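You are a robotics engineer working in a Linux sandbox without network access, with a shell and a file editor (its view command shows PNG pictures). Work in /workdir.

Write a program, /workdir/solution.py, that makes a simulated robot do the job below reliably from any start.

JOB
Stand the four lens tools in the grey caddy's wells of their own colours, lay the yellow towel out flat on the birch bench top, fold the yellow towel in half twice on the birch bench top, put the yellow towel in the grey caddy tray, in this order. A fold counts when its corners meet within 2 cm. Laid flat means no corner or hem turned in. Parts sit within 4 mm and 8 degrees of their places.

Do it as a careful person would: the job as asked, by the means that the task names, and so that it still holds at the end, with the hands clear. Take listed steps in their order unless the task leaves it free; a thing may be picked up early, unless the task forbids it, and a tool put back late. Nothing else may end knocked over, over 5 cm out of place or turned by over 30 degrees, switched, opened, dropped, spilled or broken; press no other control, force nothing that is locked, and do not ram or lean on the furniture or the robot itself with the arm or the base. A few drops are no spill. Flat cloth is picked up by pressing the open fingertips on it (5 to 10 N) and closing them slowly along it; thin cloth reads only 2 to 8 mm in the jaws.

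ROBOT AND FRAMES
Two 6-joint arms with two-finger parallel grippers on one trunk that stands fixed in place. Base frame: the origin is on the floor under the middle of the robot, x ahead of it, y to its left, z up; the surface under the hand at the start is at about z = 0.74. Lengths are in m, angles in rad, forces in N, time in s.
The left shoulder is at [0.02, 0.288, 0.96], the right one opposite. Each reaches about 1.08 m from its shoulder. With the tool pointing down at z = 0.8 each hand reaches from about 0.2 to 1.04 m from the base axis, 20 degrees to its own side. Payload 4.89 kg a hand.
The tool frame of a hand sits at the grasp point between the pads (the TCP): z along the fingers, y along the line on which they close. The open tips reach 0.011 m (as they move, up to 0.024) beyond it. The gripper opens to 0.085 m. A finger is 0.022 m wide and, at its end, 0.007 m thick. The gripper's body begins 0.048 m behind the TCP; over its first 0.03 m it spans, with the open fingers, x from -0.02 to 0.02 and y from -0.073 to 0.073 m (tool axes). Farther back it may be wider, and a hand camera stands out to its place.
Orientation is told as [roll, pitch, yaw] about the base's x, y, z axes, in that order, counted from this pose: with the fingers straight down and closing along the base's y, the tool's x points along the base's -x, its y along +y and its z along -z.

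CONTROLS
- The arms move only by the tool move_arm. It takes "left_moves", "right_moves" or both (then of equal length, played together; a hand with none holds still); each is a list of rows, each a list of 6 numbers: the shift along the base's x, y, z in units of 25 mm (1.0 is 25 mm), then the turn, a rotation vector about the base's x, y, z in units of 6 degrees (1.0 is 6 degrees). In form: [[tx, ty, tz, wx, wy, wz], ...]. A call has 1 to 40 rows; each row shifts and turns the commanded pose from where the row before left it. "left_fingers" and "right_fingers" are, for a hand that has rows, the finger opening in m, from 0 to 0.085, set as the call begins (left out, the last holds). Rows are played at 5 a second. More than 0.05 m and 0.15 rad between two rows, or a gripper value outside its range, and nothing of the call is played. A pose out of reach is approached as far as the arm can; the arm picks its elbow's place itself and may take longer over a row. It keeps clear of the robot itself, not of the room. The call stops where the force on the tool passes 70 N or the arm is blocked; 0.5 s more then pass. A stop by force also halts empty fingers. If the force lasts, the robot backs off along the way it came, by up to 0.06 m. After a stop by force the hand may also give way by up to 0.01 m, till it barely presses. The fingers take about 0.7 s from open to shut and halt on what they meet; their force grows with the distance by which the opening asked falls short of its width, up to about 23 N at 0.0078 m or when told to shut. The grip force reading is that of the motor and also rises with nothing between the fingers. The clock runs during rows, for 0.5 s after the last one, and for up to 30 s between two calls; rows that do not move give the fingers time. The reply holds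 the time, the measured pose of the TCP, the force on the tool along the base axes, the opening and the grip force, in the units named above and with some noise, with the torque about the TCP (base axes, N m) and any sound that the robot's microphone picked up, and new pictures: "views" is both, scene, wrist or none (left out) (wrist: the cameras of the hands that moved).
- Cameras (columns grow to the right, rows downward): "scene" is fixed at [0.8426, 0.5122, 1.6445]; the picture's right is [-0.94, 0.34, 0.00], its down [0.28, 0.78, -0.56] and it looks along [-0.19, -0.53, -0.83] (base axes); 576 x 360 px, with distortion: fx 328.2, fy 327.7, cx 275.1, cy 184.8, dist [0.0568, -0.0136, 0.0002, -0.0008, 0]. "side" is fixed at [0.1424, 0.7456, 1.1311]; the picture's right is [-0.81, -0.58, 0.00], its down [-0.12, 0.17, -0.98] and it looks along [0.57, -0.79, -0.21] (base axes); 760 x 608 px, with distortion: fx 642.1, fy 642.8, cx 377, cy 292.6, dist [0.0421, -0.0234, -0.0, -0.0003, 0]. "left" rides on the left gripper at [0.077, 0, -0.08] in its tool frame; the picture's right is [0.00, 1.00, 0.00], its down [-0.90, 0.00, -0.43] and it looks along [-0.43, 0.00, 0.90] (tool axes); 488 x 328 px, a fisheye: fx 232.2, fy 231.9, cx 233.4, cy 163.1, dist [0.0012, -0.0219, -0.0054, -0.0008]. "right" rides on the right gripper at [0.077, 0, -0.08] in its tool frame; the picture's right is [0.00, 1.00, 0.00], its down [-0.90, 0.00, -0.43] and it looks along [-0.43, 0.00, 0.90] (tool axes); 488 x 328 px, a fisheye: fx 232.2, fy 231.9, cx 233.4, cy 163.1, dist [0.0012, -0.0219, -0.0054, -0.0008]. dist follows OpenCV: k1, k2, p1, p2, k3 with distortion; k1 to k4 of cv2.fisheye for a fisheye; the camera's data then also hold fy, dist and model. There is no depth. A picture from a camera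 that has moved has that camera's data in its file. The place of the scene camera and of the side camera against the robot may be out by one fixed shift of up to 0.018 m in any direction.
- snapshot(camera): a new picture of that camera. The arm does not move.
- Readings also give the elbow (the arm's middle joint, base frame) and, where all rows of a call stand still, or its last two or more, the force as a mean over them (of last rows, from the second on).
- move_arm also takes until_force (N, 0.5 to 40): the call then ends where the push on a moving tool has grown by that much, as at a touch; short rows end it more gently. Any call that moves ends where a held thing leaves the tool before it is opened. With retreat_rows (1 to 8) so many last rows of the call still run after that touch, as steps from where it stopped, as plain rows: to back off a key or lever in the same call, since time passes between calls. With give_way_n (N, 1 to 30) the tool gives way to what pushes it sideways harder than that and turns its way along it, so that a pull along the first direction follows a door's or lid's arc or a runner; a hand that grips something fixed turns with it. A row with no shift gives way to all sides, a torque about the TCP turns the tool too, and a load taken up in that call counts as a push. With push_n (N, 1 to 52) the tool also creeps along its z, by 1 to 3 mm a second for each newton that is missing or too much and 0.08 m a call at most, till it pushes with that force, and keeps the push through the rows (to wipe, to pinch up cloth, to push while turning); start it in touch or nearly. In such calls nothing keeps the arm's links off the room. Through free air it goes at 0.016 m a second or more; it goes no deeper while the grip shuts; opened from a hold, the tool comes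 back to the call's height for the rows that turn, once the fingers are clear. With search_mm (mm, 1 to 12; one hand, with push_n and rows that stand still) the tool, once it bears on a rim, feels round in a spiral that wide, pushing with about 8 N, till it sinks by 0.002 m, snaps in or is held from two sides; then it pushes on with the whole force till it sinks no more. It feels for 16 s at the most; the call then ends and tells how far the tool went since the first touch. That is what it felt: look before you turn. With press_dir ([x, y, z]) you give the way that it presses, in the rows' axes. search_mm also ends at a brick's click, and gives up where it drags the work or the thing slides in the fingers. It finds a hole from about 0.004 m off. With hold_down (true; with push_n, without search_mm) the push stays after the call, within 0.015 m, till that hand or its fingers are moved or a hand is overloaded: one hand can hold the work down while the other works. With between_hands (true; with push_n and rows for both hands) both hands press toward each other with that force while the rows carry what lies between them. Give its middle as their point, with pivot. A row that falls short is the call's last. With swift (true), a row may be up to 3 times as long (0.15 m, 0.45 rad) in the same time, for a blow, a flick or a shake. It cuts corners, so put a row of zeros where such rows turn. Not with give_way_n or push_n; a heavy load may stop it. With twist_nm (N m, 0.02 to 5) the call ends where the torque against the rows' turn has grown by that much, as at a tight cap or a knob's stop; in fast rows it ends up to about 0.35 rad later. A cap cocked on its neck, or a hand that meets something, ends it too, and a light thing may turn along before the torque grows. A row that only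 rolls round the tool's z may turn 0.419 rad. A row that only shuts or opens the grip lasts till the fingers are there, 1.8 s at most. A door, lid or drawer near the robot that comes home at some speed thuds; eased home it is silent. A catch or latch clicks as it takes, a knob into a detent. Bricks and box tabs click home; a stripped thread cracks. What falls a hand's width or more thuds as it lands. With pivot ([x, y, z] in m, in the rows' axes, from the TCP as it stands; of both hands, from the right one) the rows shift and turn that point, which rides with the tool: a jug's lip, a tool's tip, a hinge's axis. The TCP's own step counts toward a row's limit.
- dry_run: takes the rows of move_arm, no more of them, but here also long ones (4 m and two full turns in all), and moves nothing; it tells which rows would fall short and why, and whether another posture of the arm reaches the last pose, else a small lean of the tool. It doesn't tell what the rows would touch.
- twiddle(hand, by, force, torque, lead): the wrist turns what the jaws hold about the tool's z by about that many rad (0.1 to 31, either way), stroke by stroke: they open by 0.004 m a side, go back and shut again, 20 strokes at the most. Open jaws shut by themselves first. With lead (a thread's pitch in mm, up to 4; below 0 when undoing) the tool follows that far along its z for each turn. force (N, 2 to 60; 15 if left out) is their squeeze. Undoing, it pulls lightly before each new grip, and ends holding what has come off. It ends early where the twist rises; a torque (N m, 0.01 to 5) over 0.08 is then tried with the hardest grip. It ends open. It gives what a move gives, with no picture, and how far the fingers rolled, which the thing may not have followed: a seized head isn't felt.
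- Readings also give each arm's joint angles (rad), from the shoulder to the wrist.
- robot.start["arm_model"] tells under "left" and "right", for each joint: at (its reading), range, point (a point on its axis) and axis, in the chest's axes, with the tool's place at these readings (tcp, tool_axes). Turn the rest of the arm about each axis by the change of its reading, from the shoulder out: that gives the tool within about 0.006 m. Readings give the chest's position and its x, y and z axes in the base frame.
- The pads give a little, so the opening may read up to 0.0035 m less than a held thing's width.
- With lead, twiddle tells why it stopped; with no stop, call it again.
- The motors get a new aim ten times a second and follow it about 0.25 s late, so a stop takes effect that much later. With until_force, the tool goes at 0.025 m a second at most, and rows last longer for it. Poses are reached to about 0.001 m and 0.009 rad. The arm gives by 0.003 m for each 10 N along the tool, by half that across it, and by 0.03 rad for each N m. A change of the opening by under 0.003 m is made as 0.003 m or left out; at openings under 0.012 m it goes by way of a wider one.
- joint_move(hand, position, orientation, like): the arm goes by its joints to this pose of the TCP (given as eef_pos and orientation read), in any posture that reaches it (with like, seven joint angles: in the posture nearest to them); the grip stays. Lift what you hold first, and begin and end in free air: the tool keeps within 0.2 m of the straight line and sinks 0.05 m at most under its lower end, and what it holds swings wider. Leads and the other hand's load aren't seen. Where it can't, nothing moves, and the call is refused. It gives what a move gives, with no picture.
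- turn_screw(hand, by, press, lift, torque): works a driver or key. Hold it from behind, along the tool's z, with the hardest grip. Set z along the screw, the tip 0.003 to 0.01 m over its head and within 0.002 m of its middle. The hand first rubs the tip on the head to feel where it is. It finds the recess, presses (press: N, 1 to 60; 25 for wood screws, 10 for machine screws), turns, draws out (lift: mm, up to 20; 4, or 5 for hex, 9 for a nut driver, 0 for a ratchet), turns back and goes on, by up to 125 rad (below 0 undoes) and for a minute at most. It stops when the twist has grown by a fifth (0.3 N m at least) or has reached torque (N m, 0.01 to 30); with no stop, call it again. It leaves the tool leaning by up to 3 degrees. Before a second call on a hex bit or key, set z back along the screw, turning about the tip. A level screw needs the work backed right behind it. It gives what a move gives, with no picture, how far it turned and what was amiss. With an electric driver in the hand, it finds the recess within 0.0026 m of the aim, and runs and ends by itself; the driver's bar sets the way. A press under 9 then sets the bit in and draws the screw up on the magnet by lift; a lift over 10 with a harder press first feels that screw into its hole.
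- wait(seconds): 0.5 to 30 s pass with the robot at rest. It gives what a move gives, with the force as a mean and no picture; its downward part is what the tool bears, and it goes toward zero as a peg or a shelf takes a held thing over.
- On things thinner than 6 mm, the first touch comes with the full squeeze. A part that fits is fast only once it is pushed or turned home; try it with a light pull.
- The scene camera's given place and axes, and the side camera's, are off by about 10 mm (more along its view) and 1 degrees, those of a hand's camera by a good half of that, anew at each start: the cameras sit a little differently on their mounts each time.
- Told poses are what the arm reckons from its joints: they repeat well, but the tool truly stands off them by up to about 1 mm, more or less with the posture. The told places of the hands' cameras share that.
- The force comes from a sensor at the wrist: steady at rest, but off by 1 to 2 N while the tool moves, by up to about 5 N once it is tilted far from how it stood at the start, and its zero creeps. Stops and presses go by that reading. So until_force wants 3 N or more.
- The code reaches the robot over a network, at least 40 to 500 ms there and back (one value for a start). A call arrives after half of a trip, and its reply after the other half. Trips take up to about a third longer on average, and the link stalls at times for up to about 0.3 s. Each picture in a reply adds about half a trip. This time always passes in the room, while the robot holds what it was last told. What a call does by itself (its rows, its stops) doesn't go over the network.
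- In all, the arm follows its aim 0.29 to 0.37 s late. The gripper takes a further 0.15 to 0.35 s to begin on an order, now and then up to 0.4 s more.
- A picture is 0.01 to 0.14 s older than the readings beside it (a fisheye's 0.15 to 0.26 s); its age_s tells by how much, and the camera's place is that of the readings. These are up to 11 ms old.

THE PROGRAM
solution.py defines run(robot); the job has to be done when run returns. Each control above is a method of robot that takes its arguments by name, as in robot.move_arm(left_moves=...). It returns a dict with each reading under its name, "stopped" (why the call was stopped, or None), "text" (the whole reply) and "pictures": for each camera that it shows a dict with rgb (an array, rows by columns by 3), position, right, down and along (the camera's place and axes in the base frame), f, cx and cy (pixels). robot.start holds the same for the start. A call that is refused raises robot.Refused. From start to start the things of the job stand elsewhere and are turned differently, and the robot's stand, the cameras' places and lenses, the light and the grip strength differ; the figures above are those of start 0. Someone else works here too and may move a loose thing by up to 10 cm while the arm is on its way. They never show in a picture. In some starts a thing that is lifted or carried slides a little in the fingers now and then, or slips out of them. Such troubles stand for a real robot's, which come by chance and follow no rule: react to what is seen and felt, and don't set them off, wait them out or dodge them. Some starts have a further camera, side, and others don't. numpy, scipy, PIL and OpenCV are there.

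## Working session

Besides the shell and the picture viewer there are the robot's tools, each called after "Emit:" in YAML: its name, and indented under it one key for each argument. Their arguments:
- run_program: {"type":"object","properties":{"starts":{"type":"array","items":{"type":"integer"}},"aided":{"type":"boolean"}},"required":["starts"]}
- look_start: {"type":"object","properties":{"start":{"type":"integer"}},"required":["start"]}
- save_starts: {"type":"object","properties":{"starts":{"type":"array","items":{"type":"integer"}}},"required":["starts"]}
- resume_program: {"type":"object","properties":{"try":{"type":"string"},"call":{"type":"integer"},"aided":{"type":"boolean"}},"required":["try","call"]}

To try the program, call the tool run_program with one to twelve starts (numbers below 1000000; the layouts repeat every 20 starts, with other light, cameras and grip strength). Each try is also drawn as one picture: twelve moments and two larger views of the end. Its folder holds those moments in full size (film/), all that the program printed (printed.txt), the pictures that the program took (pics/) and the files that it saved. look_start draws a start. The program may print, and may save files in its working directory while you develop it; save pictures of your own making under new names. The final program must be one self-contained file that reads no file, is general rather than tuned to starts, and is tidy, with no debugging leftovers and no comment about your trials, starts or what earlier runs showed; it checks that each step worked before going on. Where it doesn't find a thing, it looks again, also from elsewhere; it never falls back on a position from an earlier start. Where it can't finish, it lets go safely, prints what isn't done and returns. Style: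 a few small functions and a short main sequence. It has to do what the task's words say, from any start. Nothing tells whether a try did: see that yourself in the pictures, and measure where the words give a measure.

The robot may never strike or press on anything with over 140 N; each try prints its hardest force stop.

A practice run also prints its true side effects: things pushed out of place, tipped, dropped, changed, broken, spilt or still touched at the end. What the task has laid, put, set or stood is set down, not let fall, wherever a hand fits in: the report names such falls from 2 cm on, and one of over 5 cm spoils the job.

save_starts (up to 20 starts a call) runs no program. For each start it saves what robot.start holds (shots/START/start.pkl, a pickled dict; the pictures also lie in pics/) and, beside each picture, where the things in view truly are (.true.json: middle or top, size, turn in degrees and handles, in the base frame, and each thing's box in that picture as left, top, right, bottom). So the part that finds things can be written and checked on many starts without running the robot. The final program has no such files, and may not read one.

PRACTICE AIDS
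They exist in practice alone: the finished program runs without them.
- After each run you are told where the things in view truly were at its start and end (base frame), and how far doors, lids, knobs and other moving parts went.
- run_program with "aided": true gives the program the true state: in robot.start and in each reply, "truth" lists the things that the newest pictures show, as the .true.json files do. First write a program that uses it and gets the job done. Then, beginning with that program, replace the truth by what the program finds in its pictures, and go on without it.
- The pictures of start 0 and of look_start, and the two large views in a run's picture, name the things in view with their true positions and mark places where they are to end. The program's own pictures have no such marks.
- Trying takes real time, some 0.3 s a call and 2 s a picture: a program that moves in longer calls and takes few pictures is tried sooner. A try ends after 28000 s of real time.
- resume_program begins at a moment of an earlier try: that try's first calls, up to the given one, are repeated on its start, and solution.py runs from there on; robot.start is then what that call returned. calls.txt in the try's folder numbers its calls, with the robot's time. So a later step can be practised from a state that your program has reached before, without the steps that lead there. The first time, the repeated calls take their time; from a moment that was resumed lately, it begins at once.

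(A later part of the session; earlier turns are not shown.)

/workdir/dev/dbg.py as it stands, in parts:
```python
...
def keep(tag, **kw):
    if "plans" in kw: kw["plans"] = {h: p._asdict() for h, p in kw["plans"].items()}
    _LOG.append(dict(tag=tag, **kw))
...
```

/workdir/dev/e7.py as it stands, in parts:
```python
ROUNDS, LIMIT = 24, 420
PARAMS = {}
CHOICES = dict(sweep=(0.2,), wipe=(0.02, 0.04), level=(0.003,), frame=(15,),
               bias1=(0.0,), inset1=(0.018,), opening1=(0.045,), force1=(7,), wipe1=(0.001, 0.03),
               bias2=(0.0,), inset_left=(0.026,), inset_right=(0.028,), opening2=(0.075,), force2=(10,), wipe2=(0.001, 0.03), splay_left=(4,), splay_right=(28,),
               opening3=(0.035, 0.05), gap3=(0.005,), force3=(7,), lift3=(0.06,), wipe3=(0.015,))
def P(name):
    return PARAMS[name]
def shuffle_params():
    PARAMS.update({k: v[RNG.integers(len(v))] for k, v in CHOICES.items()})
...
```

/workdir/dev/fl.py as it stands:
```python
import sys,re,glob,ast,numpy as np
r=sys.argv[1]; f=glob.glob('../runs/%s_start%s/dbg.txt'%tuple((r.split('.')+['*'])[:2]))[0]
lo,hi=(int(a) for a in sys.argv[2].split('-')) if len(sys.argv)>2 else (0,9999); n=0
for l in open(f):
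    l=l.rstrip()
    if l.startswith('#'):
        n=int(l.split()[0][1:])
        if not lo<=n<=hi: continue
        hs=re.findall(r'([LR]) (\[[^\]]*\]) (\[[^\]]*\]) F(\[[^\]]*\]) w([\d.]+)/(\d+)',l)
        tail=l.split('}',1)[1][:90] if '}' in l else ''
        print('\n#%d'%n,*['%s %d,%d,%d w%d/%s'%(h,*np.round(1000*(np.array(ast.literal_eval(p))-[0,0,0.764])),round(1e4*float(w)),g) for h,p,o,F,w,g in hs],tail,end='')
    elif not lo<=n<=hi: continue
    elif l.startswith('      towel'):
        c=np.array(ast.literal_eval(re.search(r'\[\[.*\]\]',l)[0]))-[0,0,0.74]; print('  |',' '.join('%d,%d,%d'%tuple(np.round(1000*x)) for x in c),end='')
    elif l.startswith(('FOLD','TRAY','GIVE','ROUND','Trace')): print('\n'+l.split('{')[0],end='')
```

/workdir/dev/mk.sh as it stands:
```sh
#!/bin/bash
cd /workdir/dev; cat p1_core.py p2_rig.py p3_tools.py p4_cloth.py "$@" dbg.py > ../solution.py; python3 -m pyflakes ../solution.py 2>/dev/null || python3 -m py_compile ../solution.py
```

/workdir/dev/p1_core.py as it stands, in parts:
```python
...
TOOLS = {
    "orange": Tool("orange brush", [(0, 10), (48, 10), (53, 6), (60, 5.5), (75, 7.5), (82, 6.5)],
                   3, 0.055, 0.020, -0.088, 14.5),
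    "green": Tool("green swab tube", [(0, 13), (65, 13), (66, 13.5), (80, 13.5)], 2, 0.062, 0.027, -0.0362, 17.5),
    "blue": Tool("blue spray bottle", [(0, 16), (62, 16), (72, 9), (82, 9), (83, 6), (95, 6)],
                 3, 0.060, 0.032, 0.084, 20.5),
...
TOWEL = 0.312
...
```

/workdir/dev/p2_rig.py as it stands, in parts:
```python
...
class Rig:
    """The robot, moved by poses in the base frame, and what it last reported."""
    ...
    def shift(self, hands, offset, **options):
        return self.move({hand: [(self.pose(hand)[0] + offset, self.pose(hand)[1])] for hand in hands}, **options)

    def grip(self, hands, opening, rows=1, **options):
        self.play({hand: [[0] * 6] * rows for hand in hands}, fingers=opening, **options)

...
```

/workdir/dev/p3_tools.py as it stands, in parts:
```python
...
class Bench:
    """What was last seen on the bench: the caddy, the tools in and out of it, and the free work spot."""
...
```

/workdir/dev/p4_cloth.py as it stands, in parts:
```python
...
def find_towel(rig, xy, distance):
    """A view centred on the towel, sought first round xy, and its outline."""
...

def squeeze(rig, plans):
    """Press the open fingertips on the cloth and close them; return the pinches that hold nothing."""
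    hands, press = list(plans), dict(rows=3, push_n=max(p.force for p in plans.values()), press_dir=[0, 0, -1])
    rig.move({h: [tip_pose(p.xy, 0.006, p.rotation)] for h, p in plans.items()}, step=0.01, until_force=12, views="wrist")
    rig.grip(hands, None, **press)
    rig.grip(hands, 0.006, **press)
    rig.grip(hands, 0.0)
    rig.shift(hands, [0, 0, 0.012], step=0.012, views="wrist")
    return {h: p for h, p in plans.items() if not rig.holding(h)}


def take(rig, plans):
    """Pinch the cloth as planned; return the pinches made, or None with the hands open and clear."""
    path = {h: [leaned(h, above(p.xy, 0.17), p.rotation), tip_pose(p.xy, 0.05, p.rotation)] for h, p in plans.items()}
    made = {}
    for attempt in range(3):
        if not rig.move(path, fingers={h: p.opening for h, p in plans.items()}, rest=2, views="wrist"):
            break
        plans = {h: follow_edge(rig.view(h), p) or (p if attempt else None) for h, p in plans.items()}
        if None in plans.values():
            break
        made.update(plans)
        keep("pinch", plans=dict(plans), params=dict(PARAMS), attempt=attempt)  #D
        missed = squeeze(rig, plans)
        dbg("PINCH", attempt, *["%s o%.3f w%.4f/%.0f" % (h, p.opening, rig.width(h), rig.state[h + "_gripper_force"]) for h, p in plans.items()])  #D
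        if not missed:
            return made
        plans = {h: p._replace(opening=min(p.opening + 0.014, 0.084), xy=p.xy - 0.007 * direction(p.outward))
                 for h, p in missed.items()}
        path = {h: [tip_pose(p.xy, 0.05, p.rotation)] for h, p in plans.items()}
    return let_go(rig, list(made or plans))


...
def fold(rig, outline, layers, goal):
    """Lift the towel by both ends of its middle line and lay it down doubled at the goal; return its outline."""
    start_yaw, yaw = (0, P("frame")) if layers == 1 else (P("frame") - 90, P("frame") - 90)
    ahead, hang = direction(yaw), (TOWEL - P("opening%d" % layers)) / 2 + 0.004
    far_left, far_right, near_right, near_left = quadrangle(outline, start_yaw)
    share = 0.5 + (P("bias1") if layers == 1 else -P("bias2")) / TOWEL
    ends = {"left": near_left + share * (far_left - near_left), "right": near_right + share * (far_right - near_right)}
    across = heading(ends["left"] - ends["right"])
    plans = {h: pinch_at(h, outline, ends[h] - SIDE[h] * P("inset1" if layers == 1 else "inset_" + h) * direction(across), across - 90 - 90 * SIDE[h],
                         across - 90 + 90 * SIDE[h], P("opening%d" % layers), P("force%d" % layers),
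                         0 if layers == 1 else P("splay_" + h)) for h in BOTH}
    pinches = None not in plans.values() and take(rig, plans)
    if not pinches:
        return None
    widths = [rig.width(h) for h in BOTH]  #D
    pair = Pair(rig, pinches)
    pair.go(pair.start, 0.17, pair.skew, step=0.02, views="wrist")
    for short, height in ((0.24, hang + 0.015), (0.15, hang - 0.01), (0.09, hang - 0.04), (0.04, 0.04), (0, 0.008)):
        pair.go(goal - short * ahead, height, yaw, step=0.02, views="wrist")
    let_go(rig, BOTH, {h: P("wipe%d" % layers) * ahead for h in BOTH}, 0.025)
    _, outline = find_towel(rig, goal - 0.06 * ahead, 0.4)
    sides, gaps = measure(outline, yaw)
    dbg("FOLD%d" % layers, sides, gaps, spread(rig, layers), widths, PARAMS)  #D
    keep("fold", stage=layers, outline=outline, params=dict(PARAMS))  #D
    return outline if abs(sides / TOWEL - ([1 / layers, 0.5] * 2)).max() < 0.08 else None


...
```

View /tmp/a.png

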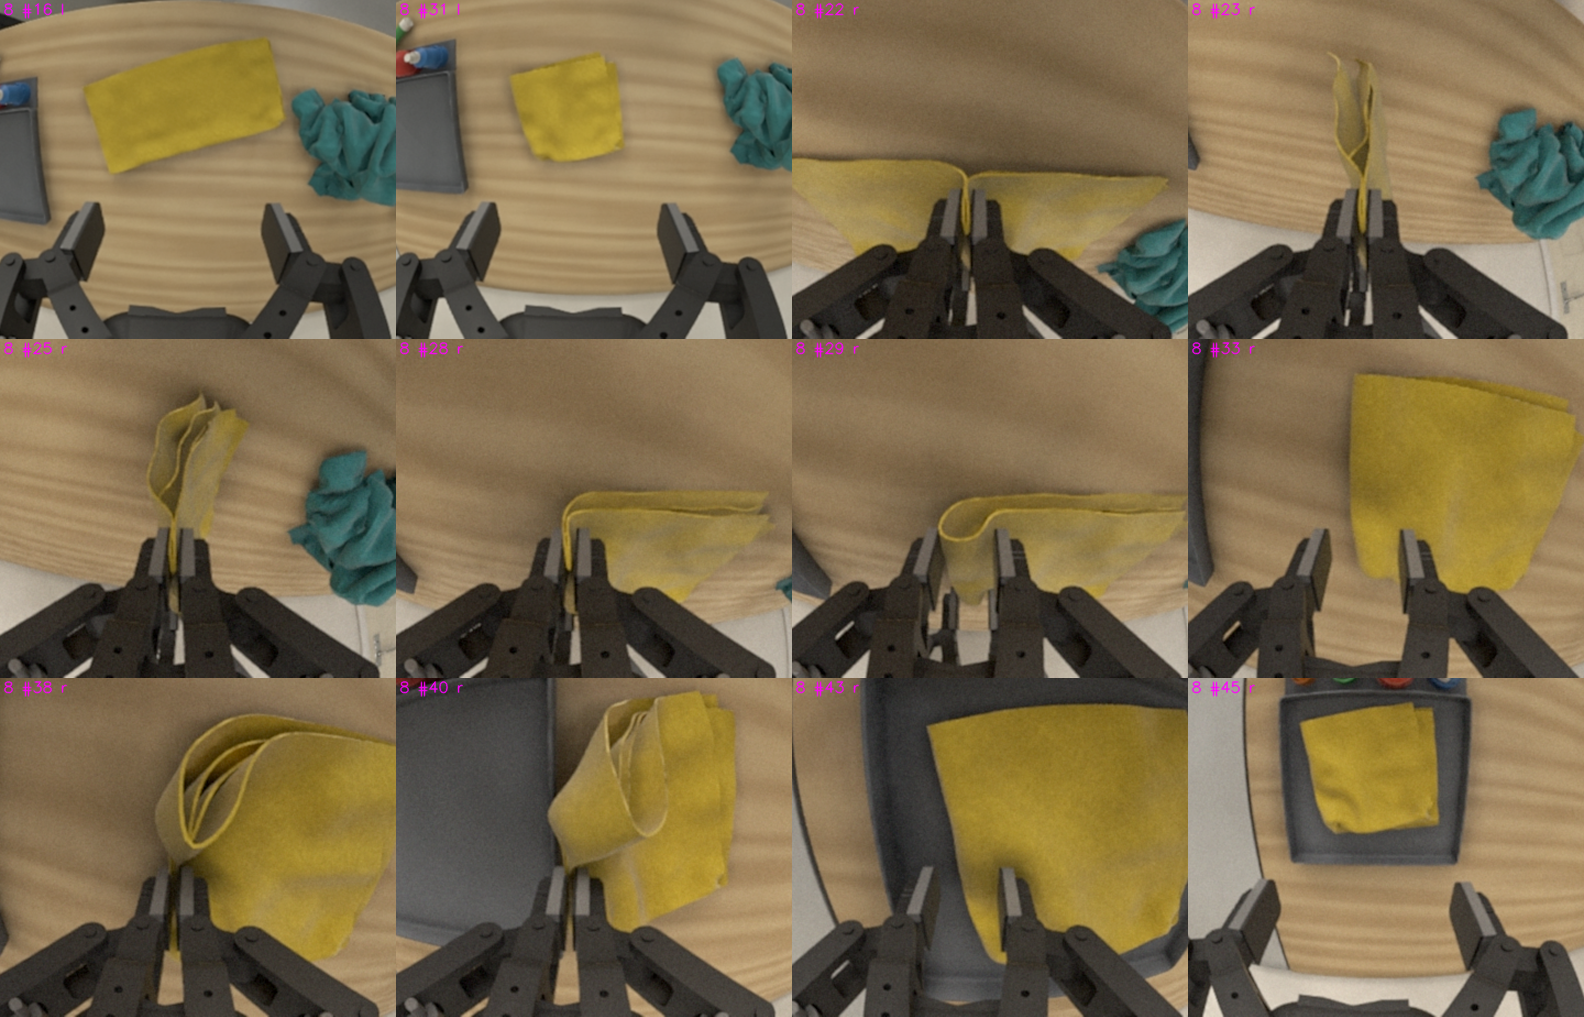

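```bash
cd /workdir/dev; python3 - <<'E'
def sub(f,a,b):
    s=open(f).read(); assert s.count(a)==1,(f,a); open(f,'w').write(s.replace(a,b))
f='p4_cloth.py'
sub(f,'''def squeeze(rig, plans):''','''def squeeze(rig, plans, again):''')
sub(f,'''    rig.grip(hands, None, **press)
    rig.grip(hands, 0.006, **press)
    rig.grip(hands, 0.0)
''','''    if again:
        rig.grip(hands, None, **press)
        rig.grip(hands, P("mid"), **press)
        rig.shift(hands, [0, 0, 0.008], views="wrist")
        rig.grip(hands, again, views="wrist")
    rig.grip(hands, None, **press)
    rig.grip(hands, 0.0, **press)
''')
sub(f,'''def take(rig, plans):''','''def take(rig, plans, again=None):''')
sub(f,'''missed = squeeze(rig, plans)''','''missed = squeeze(rig, plans, again)''')
sub(f,'''    pinches = None not in plans.values() and take(rig, plans)''','''    pinches = None not in plans.values() and take(rig, plans, P("again%d" % layers))''')
sub(f,'''(TOWEL - P("opening%d" % layers)) / 2 + 0.004''','''(TOWEL - P("opening%d" % layers) - 0.6 * P("again%d" % layers)) / 2 + 0.004''')
sub('e7.py','opening2=(0.075,)','opening2=(0.045,), again1=(0,), again2=(0.045,), mid=(0.012,)')
E
cat > x5.py <<'E'
def run(robot):
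    global RNG, LIMIT
    RNG = np.random.default_rng(1); LIMIT = 2000
    CHOICES.update(wipe1=(0.03,), wipe2=(0.03,), opening3=(0.035,))
    shuffle_params(); PARAMS.update(OVER)
    rig, rng = Rig(robot), np.random.default_rng(0)
    rig.mounts = {'left': np.array([0.00100924, -0.01536631, 0.00406623, 0.00146131, -0.00052537, -0.01998995]), 'right': np.array([-0.0097922, -0.01077947, 0.00807591, 0.00554224, 0.00190692, -0.00270547])}
    bench = Bench(np.array([0.7031964, -0.15105689, 0.00414321])); bench.stowed = set(TOOLS); bench.spot = bench.caddy[:2] + [0.05, 0.375]
    keep("mounts", mounts=rig.mounts, caddy=bench.caddy)
    fold(rig, find_towel(rig, bench.spot, 0.4)[1], 2, bench.spot + [0.06, -0.09])
E
cat > ov.sh <<'E'
#!/bin/bash
cd /workdir/dev; echo "OVER = dict($2)" > /tmp/ov.py; ./mk.sh e7.py $1 /tmp/ov.py
E
chmod +x ov.sh; ./ov.sh x5.py ""
```

```text
(no output)
```

Emit:
resume_program:
  try: "023_start8"
  call: 151
  aided: true

```text
start 8: the program ran to its end; ended at 459 s after 19 calls; force stops 0; side effects: none; picture: runs/024_start8/film.png
truly, at the start (base frame, m): blue spray bottle middle [0.616, -0.183, 0.787], turned 16.0 degrees; red blower middle [0.58, 0.147, 0.796], turned 15.0 degrees; green swab tube middle [0.636, -0.287, 0.78], turned -158.0 degrees; orange brush middle [0.598, -0.082, 0.781], turned -56.0 degrees; yellow towel middle [0.769, 0.212, 0.759], its own corners [[0.795, 0.225, 0.745], [0.88, 0.221, 0.757], [0.708, 0.121, 0.741], [0.648, 0.191, 0.741]], 26% lying open; birch bench top top [0.902, 0.35, 0.74], turned -90.0 degrees; grey caddy tray top [0.845, -0.15, 0.744], turned -90.0 degrees; grey caddy middle [0.817, -0.15, 0.753], turned -90.0 degrees; teal t-shirt middle [0.792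, 0.563, 0.784], its own corners (two of the hem, then the upper outer ends) [[0.698, 0.555, 0.743], [0.802, 0.581, 0.742], [0.711, 0.434, 0.752], [0.723, 0.622, 0.741]], the middle of its top edge [0.902, 0.531, 0.745], 12% lying open
truly, at the end (base frame, m): blue spray bottle middle [0.704, -0.067, 0.791], turned 16.0 degrees; red blower middle [0.705, -0.127, 0.8], turned -30.0 degrees; green swab tube middle [0.642, -0.171, 0.753], turned -147.0 degrees; orange brush middle [0.704, -0.237, 0.785], turned -63.0 degrees; yellow towel middle [0.801, 0.174, 0.745], its own corners [[0.707, 0.231, 0.746], [0.703, 0.22, 0.742], [0.712, 0.22, 0.741], [0.72, 0.23, 0.741]], 27% lying open; birch bench top top [0.902, 0.35, 0.74], turned -90.0 degrees; grey caddy tray top [0.845, -0.15, 0.744], turned -90.0 degrees; grey caddy middle [0.817, -0.15, 0.753], turned -90.0 degrees
```

```bash
cd /workdir/dev; python3 fl.py 024
```

```text
#1 L 809,224,281 w853/0 R 604,-250,256 w853/0   | 625,375,6 621,370,5 705,67,14 710,77,7
#2 L 787,256,52 w451/0 R 675,223,53 w451/0 
#3 L 786,253,7 w451/0 R 673,224,8 w451/0 
#4 L 786,253,0 w459/1 R 673,224,2 w456/1 
#5 L 786,254,3 w124/3 R 674,224,5 w119/2 
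#6 L 786,253,5 w111/0 R 673,224,6 w116/0   | 633,368,6 628,361,4 696,83,15 702,92,8
#7 L 786,253,5 w451/0 R 673,224,6 w456/0   | 632,371,6 627,364,4 697,81,15 703,90,8
#8 L 786,253,0 w459/2 R 673,224,1 w459/2 
#9 L 786,253,3 w41/26 R 673,224,4 w43/22 
#10 L 785,253,9 w41/25 R 673,224,9 w41/22   | 624,326,5 621,314,2 693,99,15 698,108,8
#11 L 785,254,171 w41/26 R 673,224,173 w41/22   | 663,212,49 661,228,49 677,183,52 680,206,48
#12 L 803,380,140 w41/25 R 687,350,141 w41/21   | 683,346,13 678,358,20 699,316,19 697,339,18
#13 L 825,292,114 w41/26 R 714,263,116 w41/21   | 695,293,1 692,297,1 706,269,1 714,284,1
#14 L 842,234,85 w41/26 R 729,205,86 w43/21   | 699,276,1 696,278,2 708,257,1 715,269,1
#15 L 855,186,41 w41/26 R 743,156,42 w43/21   | 702,263,5 700,265,7 710,246,1 717,258,1
#16 L 864,148,11 w43/27 R 752,118,14 w43/22   | 704,232,6 704,232,7 710,221,1 718,232,1
#17 L 872,120,9 w251/0 R 760,90,11 w257/0   | 707,231,6 703,220,2 712,220,1 720,230,1
#18 L 872,120,136 w251/0 R 760,89,136 w257/0 
#19 L 822,191,285 w853/0 R 649,-249,256 w853/0 
FOLD2 [0.1595, 0.1669, 0.1681, 0.1635] [0.0024, 0.0029, 0.0069, 0.0164] ('TRUE', [9, 12, 13, 13, 14, 20], 0.763) [0.0041, 0.0041] 
```

```bash
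cd /workdir/dev; ls -la; cat mk.sh; wc -l p1_core.py p2_rig.py p3_tools.py p4_cloth.py e7.py; cat p1_core.py
```

```text
total 232
drwxr-xr-x 3 agent agent  4096 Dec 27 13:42 .
drwxr-xr-x 8 agent agent  4096 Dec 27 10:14 ..
-rw-r--r-- 1 agent agent  2351 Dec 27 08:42 base.py
-rw-r--r-- 1 agent agent   597 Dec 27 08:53 c1.py
-rw-r--r-- 1 agent agent  1016 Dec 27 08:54 c2.py
-rw-r--r-- 1 agent agent   797 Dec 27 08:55 c3.py
-rw-r--r-- 1 agent agent  2641 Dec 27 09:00 c4.py
-rw-r--r-- 1 agent agent  2460 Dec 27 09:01 c5.py
-rw-r--r-- 1 agent agent   842 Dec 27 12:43 cstat.py
-rw-r--r-- 1 agent agent  2153 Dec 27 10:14 dbg.py
-rw-r--r-- 1 agent agent  1337 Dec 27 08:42 e1.py
-rw-r--r-- 1 agent agent  1743 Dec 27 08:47 e2.py
-rw-r--r-- 1 agent agent  1118 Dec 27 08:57 e3.py
-rw-r--r-- 1 agent agent   270 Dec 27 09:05 e4.py
-rw-r--r-- 1 agent agent  1021 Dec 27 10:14 e5.py
-rw-r--r-- 1 agent agent  1755 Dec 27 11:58 e6.py
-rw-r--r-- 1 agent agent  1821 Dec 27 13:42 e7.py
-rw-r--r-- 1 agent agent   981 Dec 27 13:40 fl.py
-rw-r--r-- 1 agent agent  1006 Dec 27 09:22 inhand.py
-rwxr-xr-x 1 agent agent   584 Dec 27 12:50 last.sh
-rwxr-xr-x 1 agent agent   195 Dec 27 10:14 mk.sh
-rw-r--r-- 1 agent agent  5544 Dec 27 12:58 mock.py
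drwxr-xr-x 4 agent agent  4096 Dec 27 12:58 old
-rwxr-xr-x 1 agent agent    94 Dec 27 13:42 ov.sh
-rw-r--r-- 1 agent agent  8200 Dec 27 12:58 p1_core.py
-rw-r--r-- 1 agent agent  5055 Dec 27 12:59 p2_rig.py
-rw-r--r-- 1 agent agent 13915 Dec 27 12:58 p3_tools.py
-rw-r--r-- 1 agent agent 24001 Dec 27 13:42 p4_cloth.py
-rw-r--r-- 1 agent agent  2518 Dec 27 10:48 pstat.py
-rw-r--r-- 1 agent agent  2056 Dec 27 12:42 rounds.py
-rw-r--r-- 1 agent agent  1280 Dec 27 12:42 rstat.py
-rw-r--r-- 1 agent agent   864 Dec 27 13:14 seq.py
-rw-r--r-- 1 agent agent   774 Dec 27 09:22 show.py
-rw-r--r-- 1 agent agent   759 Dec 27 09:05 t1.py
-rw-r--r-- 1 agent agent  2120 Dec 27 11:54 t2.py
-rw-r--r-- 1 agent agent  1839 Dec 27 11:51 t3.py
-rw-r--r-- 1 agent agent  1348 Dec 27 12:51 wstat.py
-rw-r--r-- 1 agent agent  1358 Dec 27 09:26 x1.py
-rw-r--r-- 1 agent agent  1744 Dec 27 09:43 x2.py
-rw-r--r-- 1 agent agent   453 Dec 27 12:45 x3.py
-rw-r--r-- 1 agent agent   640 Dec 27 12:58 x4.py
-rw-r--r-- 1 agent agent   735 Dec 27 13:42 x5.py
-rw-r--r-- 1 agent agent  4414 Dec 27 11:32 xb.py
-rw-r--r-- 1 agent agent  1406 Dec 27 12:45 xc.py
-rw-r--r-- 1 agent agent   875 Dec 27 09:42 zoom.py
#!/bin/bash
cd /workdir/dev; cat p1_core.py p2_rig.py p3_tools.py p4_cloth.py "$@" dbg.py > ../solution.py; python3 -m pyflakes ../solution.py 2>/dev/null || python3 -m py_compile ../solution.py
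  183 p1_core.py
  109 p2_rig.py
  275 p3_tools.py
  448 p4_cloth.py
   39 e7.py
 1054 total
"""Stow four lens tools in the caddy, spread the towel, fold it twice and lay it in the tray."""
import collections
import functools
import itertools

import cv2
import numpy as np
from scipy.optimize import least_squares
from scipy.spatial.transform import Rotation

TABLE = 0.74
DOWN = np.diag([-1.0, 1.0, -1.0])
SIDE = {"left": 1, "right": -1}
BOTH = ("left", "right")
CAMERA = np.array([0.077, 0, -0.08])  # in the tool frame
TRAVEL = 0.16  # height of the TCP at which the fingers pass over everything on the bench

# Profiles are (height, radius) in mm, the first `coloured` points of them in the tool's colour.
Tool = collections.namedtuple("Tool", "name profile coloured grip_height grip_width well_offset well_radius")
TOOLS = {
    "orange": Tool("orange brush", [(0, 10), (48, 10), (53, 6), (60, 5.5), (75, 7.5), (82, 6.5)],
                   3, 0.055, 0.020, -0.088, 14.5),
    "green": Tool("green swab tube", [(0, 13), (65, 13), (66, 13.5), (80, 13.5)], 2, 0.062, 0.027, -0.0362, 17.5),
    "blue": Tool("blue spray bottle", [(0, 16), (62, 16), (72, 9), (82, 9), (83, 6), (95, 6)],
                 3, 0.060, 0.032, 0.084, 20.5),
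    "red": Tool("red blower", [(0, 20), (20, 20), (40, 23), (55, 20.5), (66, 15), (75, 7), (77, 5), (112, 2)],
                7, 0.067, 0.046, 0.024, 25),
}
WELL_FLOOR, WELL_RIM = 0.003, 0.0265
TRAY_OFFSET = 0.142  # from the row of wells to the middle of the tray
TOWEL = 0.312


class GiveUp(Exception):
    """A step cannot be finished."""


def unit(v):
    return np.asarray(v, float) / max(np.linalg.norm(v), 1e-9)


def turn(axis, degrees):
    return Rotation.from_rotvec(unit(axis) * np.radians(degrees)).as_matrix()


def direction(degrees):
    return np.array([np.cos(np.radians(degrees)), np.sin(np.radians(degrees))])


def wrap(degrees, middle=0):
    return (degrees - middle + 180) % 360 - 180 + middle


def heading(v):
    return np.degrees(np.arctan2(v[1], v[0]))


def above(xy, height):
    return np.insert(np.asarray(xy, float)[..., :2], 2, TABLE + height, axis=-1)


def upright(yaw=0.0):
    return turn([0, 0, 1], yaw) @ DOWN


def yaw_of(rotation):
    return heading([rotation[1, 1], -rotation[0, 1]])


# ---------------------------------------------------------------- cameras

def balanced(rgb):
    """The picture's colours, scaled so that the birch top has its usual tint and a green of 1."""
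    rgb = cv2.GaussianBlur(rgb.astype(np.float32), (0, 0), 0.6) + 4
    warm, yellow = np.log(rgb[..., 0] / rgb[..., 1]), np.log(rgb[..., 1] / rgb[..., 2])
    wood = (abs(warm - 0.19) < 0.14) & (abs(yellow - 0.38) < 0.18) & (rgb[..., 1] > 50)
    if wood.sum() < 500:
        return rgb / 160
    tint = np.exp([np.median(warm[wood]) - 0.19, 0, 0.38 - np.median(yellow[wood])])
    return rgb / (tint * np.median(rgb[..., 1][wood])).astype(np.float32)


def colour_mask(rgb, colour):
    r, g, b = rgb[..., 0], rgb[..., 1], rgb[..., 2]
    tests = {
        "red": lambda: (r > 1.7 * g) & (g - b < 0.25 * (r - b)) & (r - g > 0.1),
        "orange": lambda: (r > 1.5 * g) & (g - b > 0.27 * (r - b)) & (r > 2.7 * b) & (r - g > 0.15),
        "green": lambda: (g > 1.2 * r) & (g > 1.2 * b) & (g - r > 0.05),
        "blue": lambda: (b > 1.5 * r) & (b > 1.2 * g) & (b - r > 0.1),
        "yellow": lambda: (g > 1.9 * b) & (r > g) & (r < 1.4 * g) & (g > 0.15),
        "wood": lambda: (r > 1.08 * g) & (r < 1.4 * g) & (g > 1.25 * b) & (g < 1.9 * b) & (g > 0.3),
    }
    return tests[colour]().astype(np.uint8)


def sample(image, pixels):
    flat = np.asarray(pixels, np.float32).reshape(-1, pixels.shape[-2], 2)
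    values = cv2.remap(image, flat, None, cv2.INTER_LINEAR)
    return values.reshape(pixels.shape[:-1] + image.shape[2:])


class View:
    """A hand camera's picture, its told place corrected by the mount's error."""

    def __init__(self, picture, mount):
        self.picture = picture
        told = np.array([picture[k] for k in ("right", "down", "along")], float)
        self.axes = Rotation.from_rotvec(mount[:3]).as_matrix() @ told
        self.place = np.array(picture["position"], float) + told.T @ mount[3:]
        self.lens = np.array([[picture["f"], 0, picture["cx"]], [0, picture["fy"], picture["cy"]], [0, 0, 1]])
        self.dist = np.array(picture["dist"], float)

    def rgb(self):
        return balanced(self.picture["rgb"])

    def clear(self):
        """Where nothing but wood or the towel shows."""
        mask = colour_mask(self.rgb, "wood") | colour_mask(self.rgb, "yellow")
        return cv2.morphologyEx(mask, cv2.MORPH_CLOSE, np.ones((7, 7)))

    def mask(self, colour):
        return cv2.GaussianBlur(colour_mask(self.rgb, colour).astype(np.float32), (0, 0), 0.6)

    def project(self, points):
        local = (np.asarray(points, float) - self.place) @ self.axes.T
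        radial = np.maximum(np.hypot(local[..., 0], local[..., 1]), 1e-9)
        angle = np.arctan2(radial, local[..., 2])
        bent = np.where(angle < 1.2, angle * np.polyval([*self.dist[::-1], 1], angle ** 2), 9)
        return local[..., :2] * (bent / radial)[..., None] * self.lens.diagonal()[:2] + self.lens[:2, 2]

    def rays(self, pixels):
        flat = cv2.fisheye.undistortPoints(np.asarray(pixels, float).reshape(-1, 1, 2), self.lens, self.dist)[:, 0]
        return np.c_[flat, np.ones(len(flat))] @ self.axes

    def hit(self, pixels, height):
        rays = self.rays(pixels)
        return self.place[:2] + rays[:, :2] * ((TABLE + height - self.place[2]) / rays[:, 2:])

    def blobs(self, colour, height):
        """Where patches of a colour would lie if they were at this height."""
        _, _, stats, centres = cv2.connectedComponentsWithStats(colour_mask(self.rgb, colour))
        centres = centres[1:][stats[1:, 4] >= 20]
        return [xy for xy in (self.hit(centres, height) if len(centres) else [])
                if np.linalg.norm(xy - self.place[:2]) < 1.6 * (self.place[2] - TABLE)]


def silhouette(view, profile, xy):
    """Points on the outline of an upright round thing, and the outward direction at each in the picture."""
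    profile = np.array(profile) / 1000
    heights = np.linspace(profile[0, 0], profile[-1, 0], 30)
    radii = np.interp(heights, *profile.T)
    angles = np.linspace(0, 2 * np.pi, 96, endpoint=False)
    outward = np.tile(np.c_[np.cos(angles), np.sin(angles), 0 * angles], (len(heights), 1))
    points = above(xy, 0) + outward * np.repeat(radii, 96)[:, None] + np.outer(np.repeat(heights, 96), [0, 0, 1])
    rays = points - view.place
    passing = view.place[:2] + rays[:, None, :2] * ((TABLE + heights - view.place[2]) / rays[:, 2:])[..., None]
    free = np.flatnonzero((np.linalg.norm(passing - xy, axis=2) - radii).min(axis=1) > -0.00003)
    free = free[np.unique(np.round(view.project(points[free]) / 2), axis=0, return_index=True)[1]]
    normals = view.project(points[free] + 0.001 * outward[free]) - view.project(points[free])
    return points[free], normals / (np.linalg.norm(normals, axis=1, keepdims=True) + 1e-9)


def slide(view, image, points, normals, span, step, merit):
    """The shift over the bench at which the image differs most between an outline's inside and outside."""
    steps = np.arange(-span, span + step / 2, step)
    shifts = np.array([(x, y, 0) for x in steps for y in steps])
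    pixels = view.project(points + shifts[:, None])
    scores = merit(sample(image, pixels - normals) - sample(image, pixels + normals)).mean(axis=1)
    return shifts[scores.argmax(), :2], float(scores.max())


def locate(view, colour, profile, xy, span, coloured=None):
    """A round thing's place near xy, and the share of its coloured outline that shows."""
    points, normals = silhouette(view, coloured or profile, xy)
    shift, share = slide(view, view.mask(colour), points, 2 * normals, span, 0.0012, lambda d: d)
    image = np.sqrt(view.rgb)
    image -= 0.7 * image.mean(axis=2, keepdims=True)
    for span, step in ((0.003, 0.0005), (0.0006, 0.00015)):
        shift += slide(view, image, *silhouette(view, profile, xy + shift), span, step,
                       lambda d: np.linalg.norm(d, axis=-1) ** 0.5)[0]
    return xy + shift, share
```

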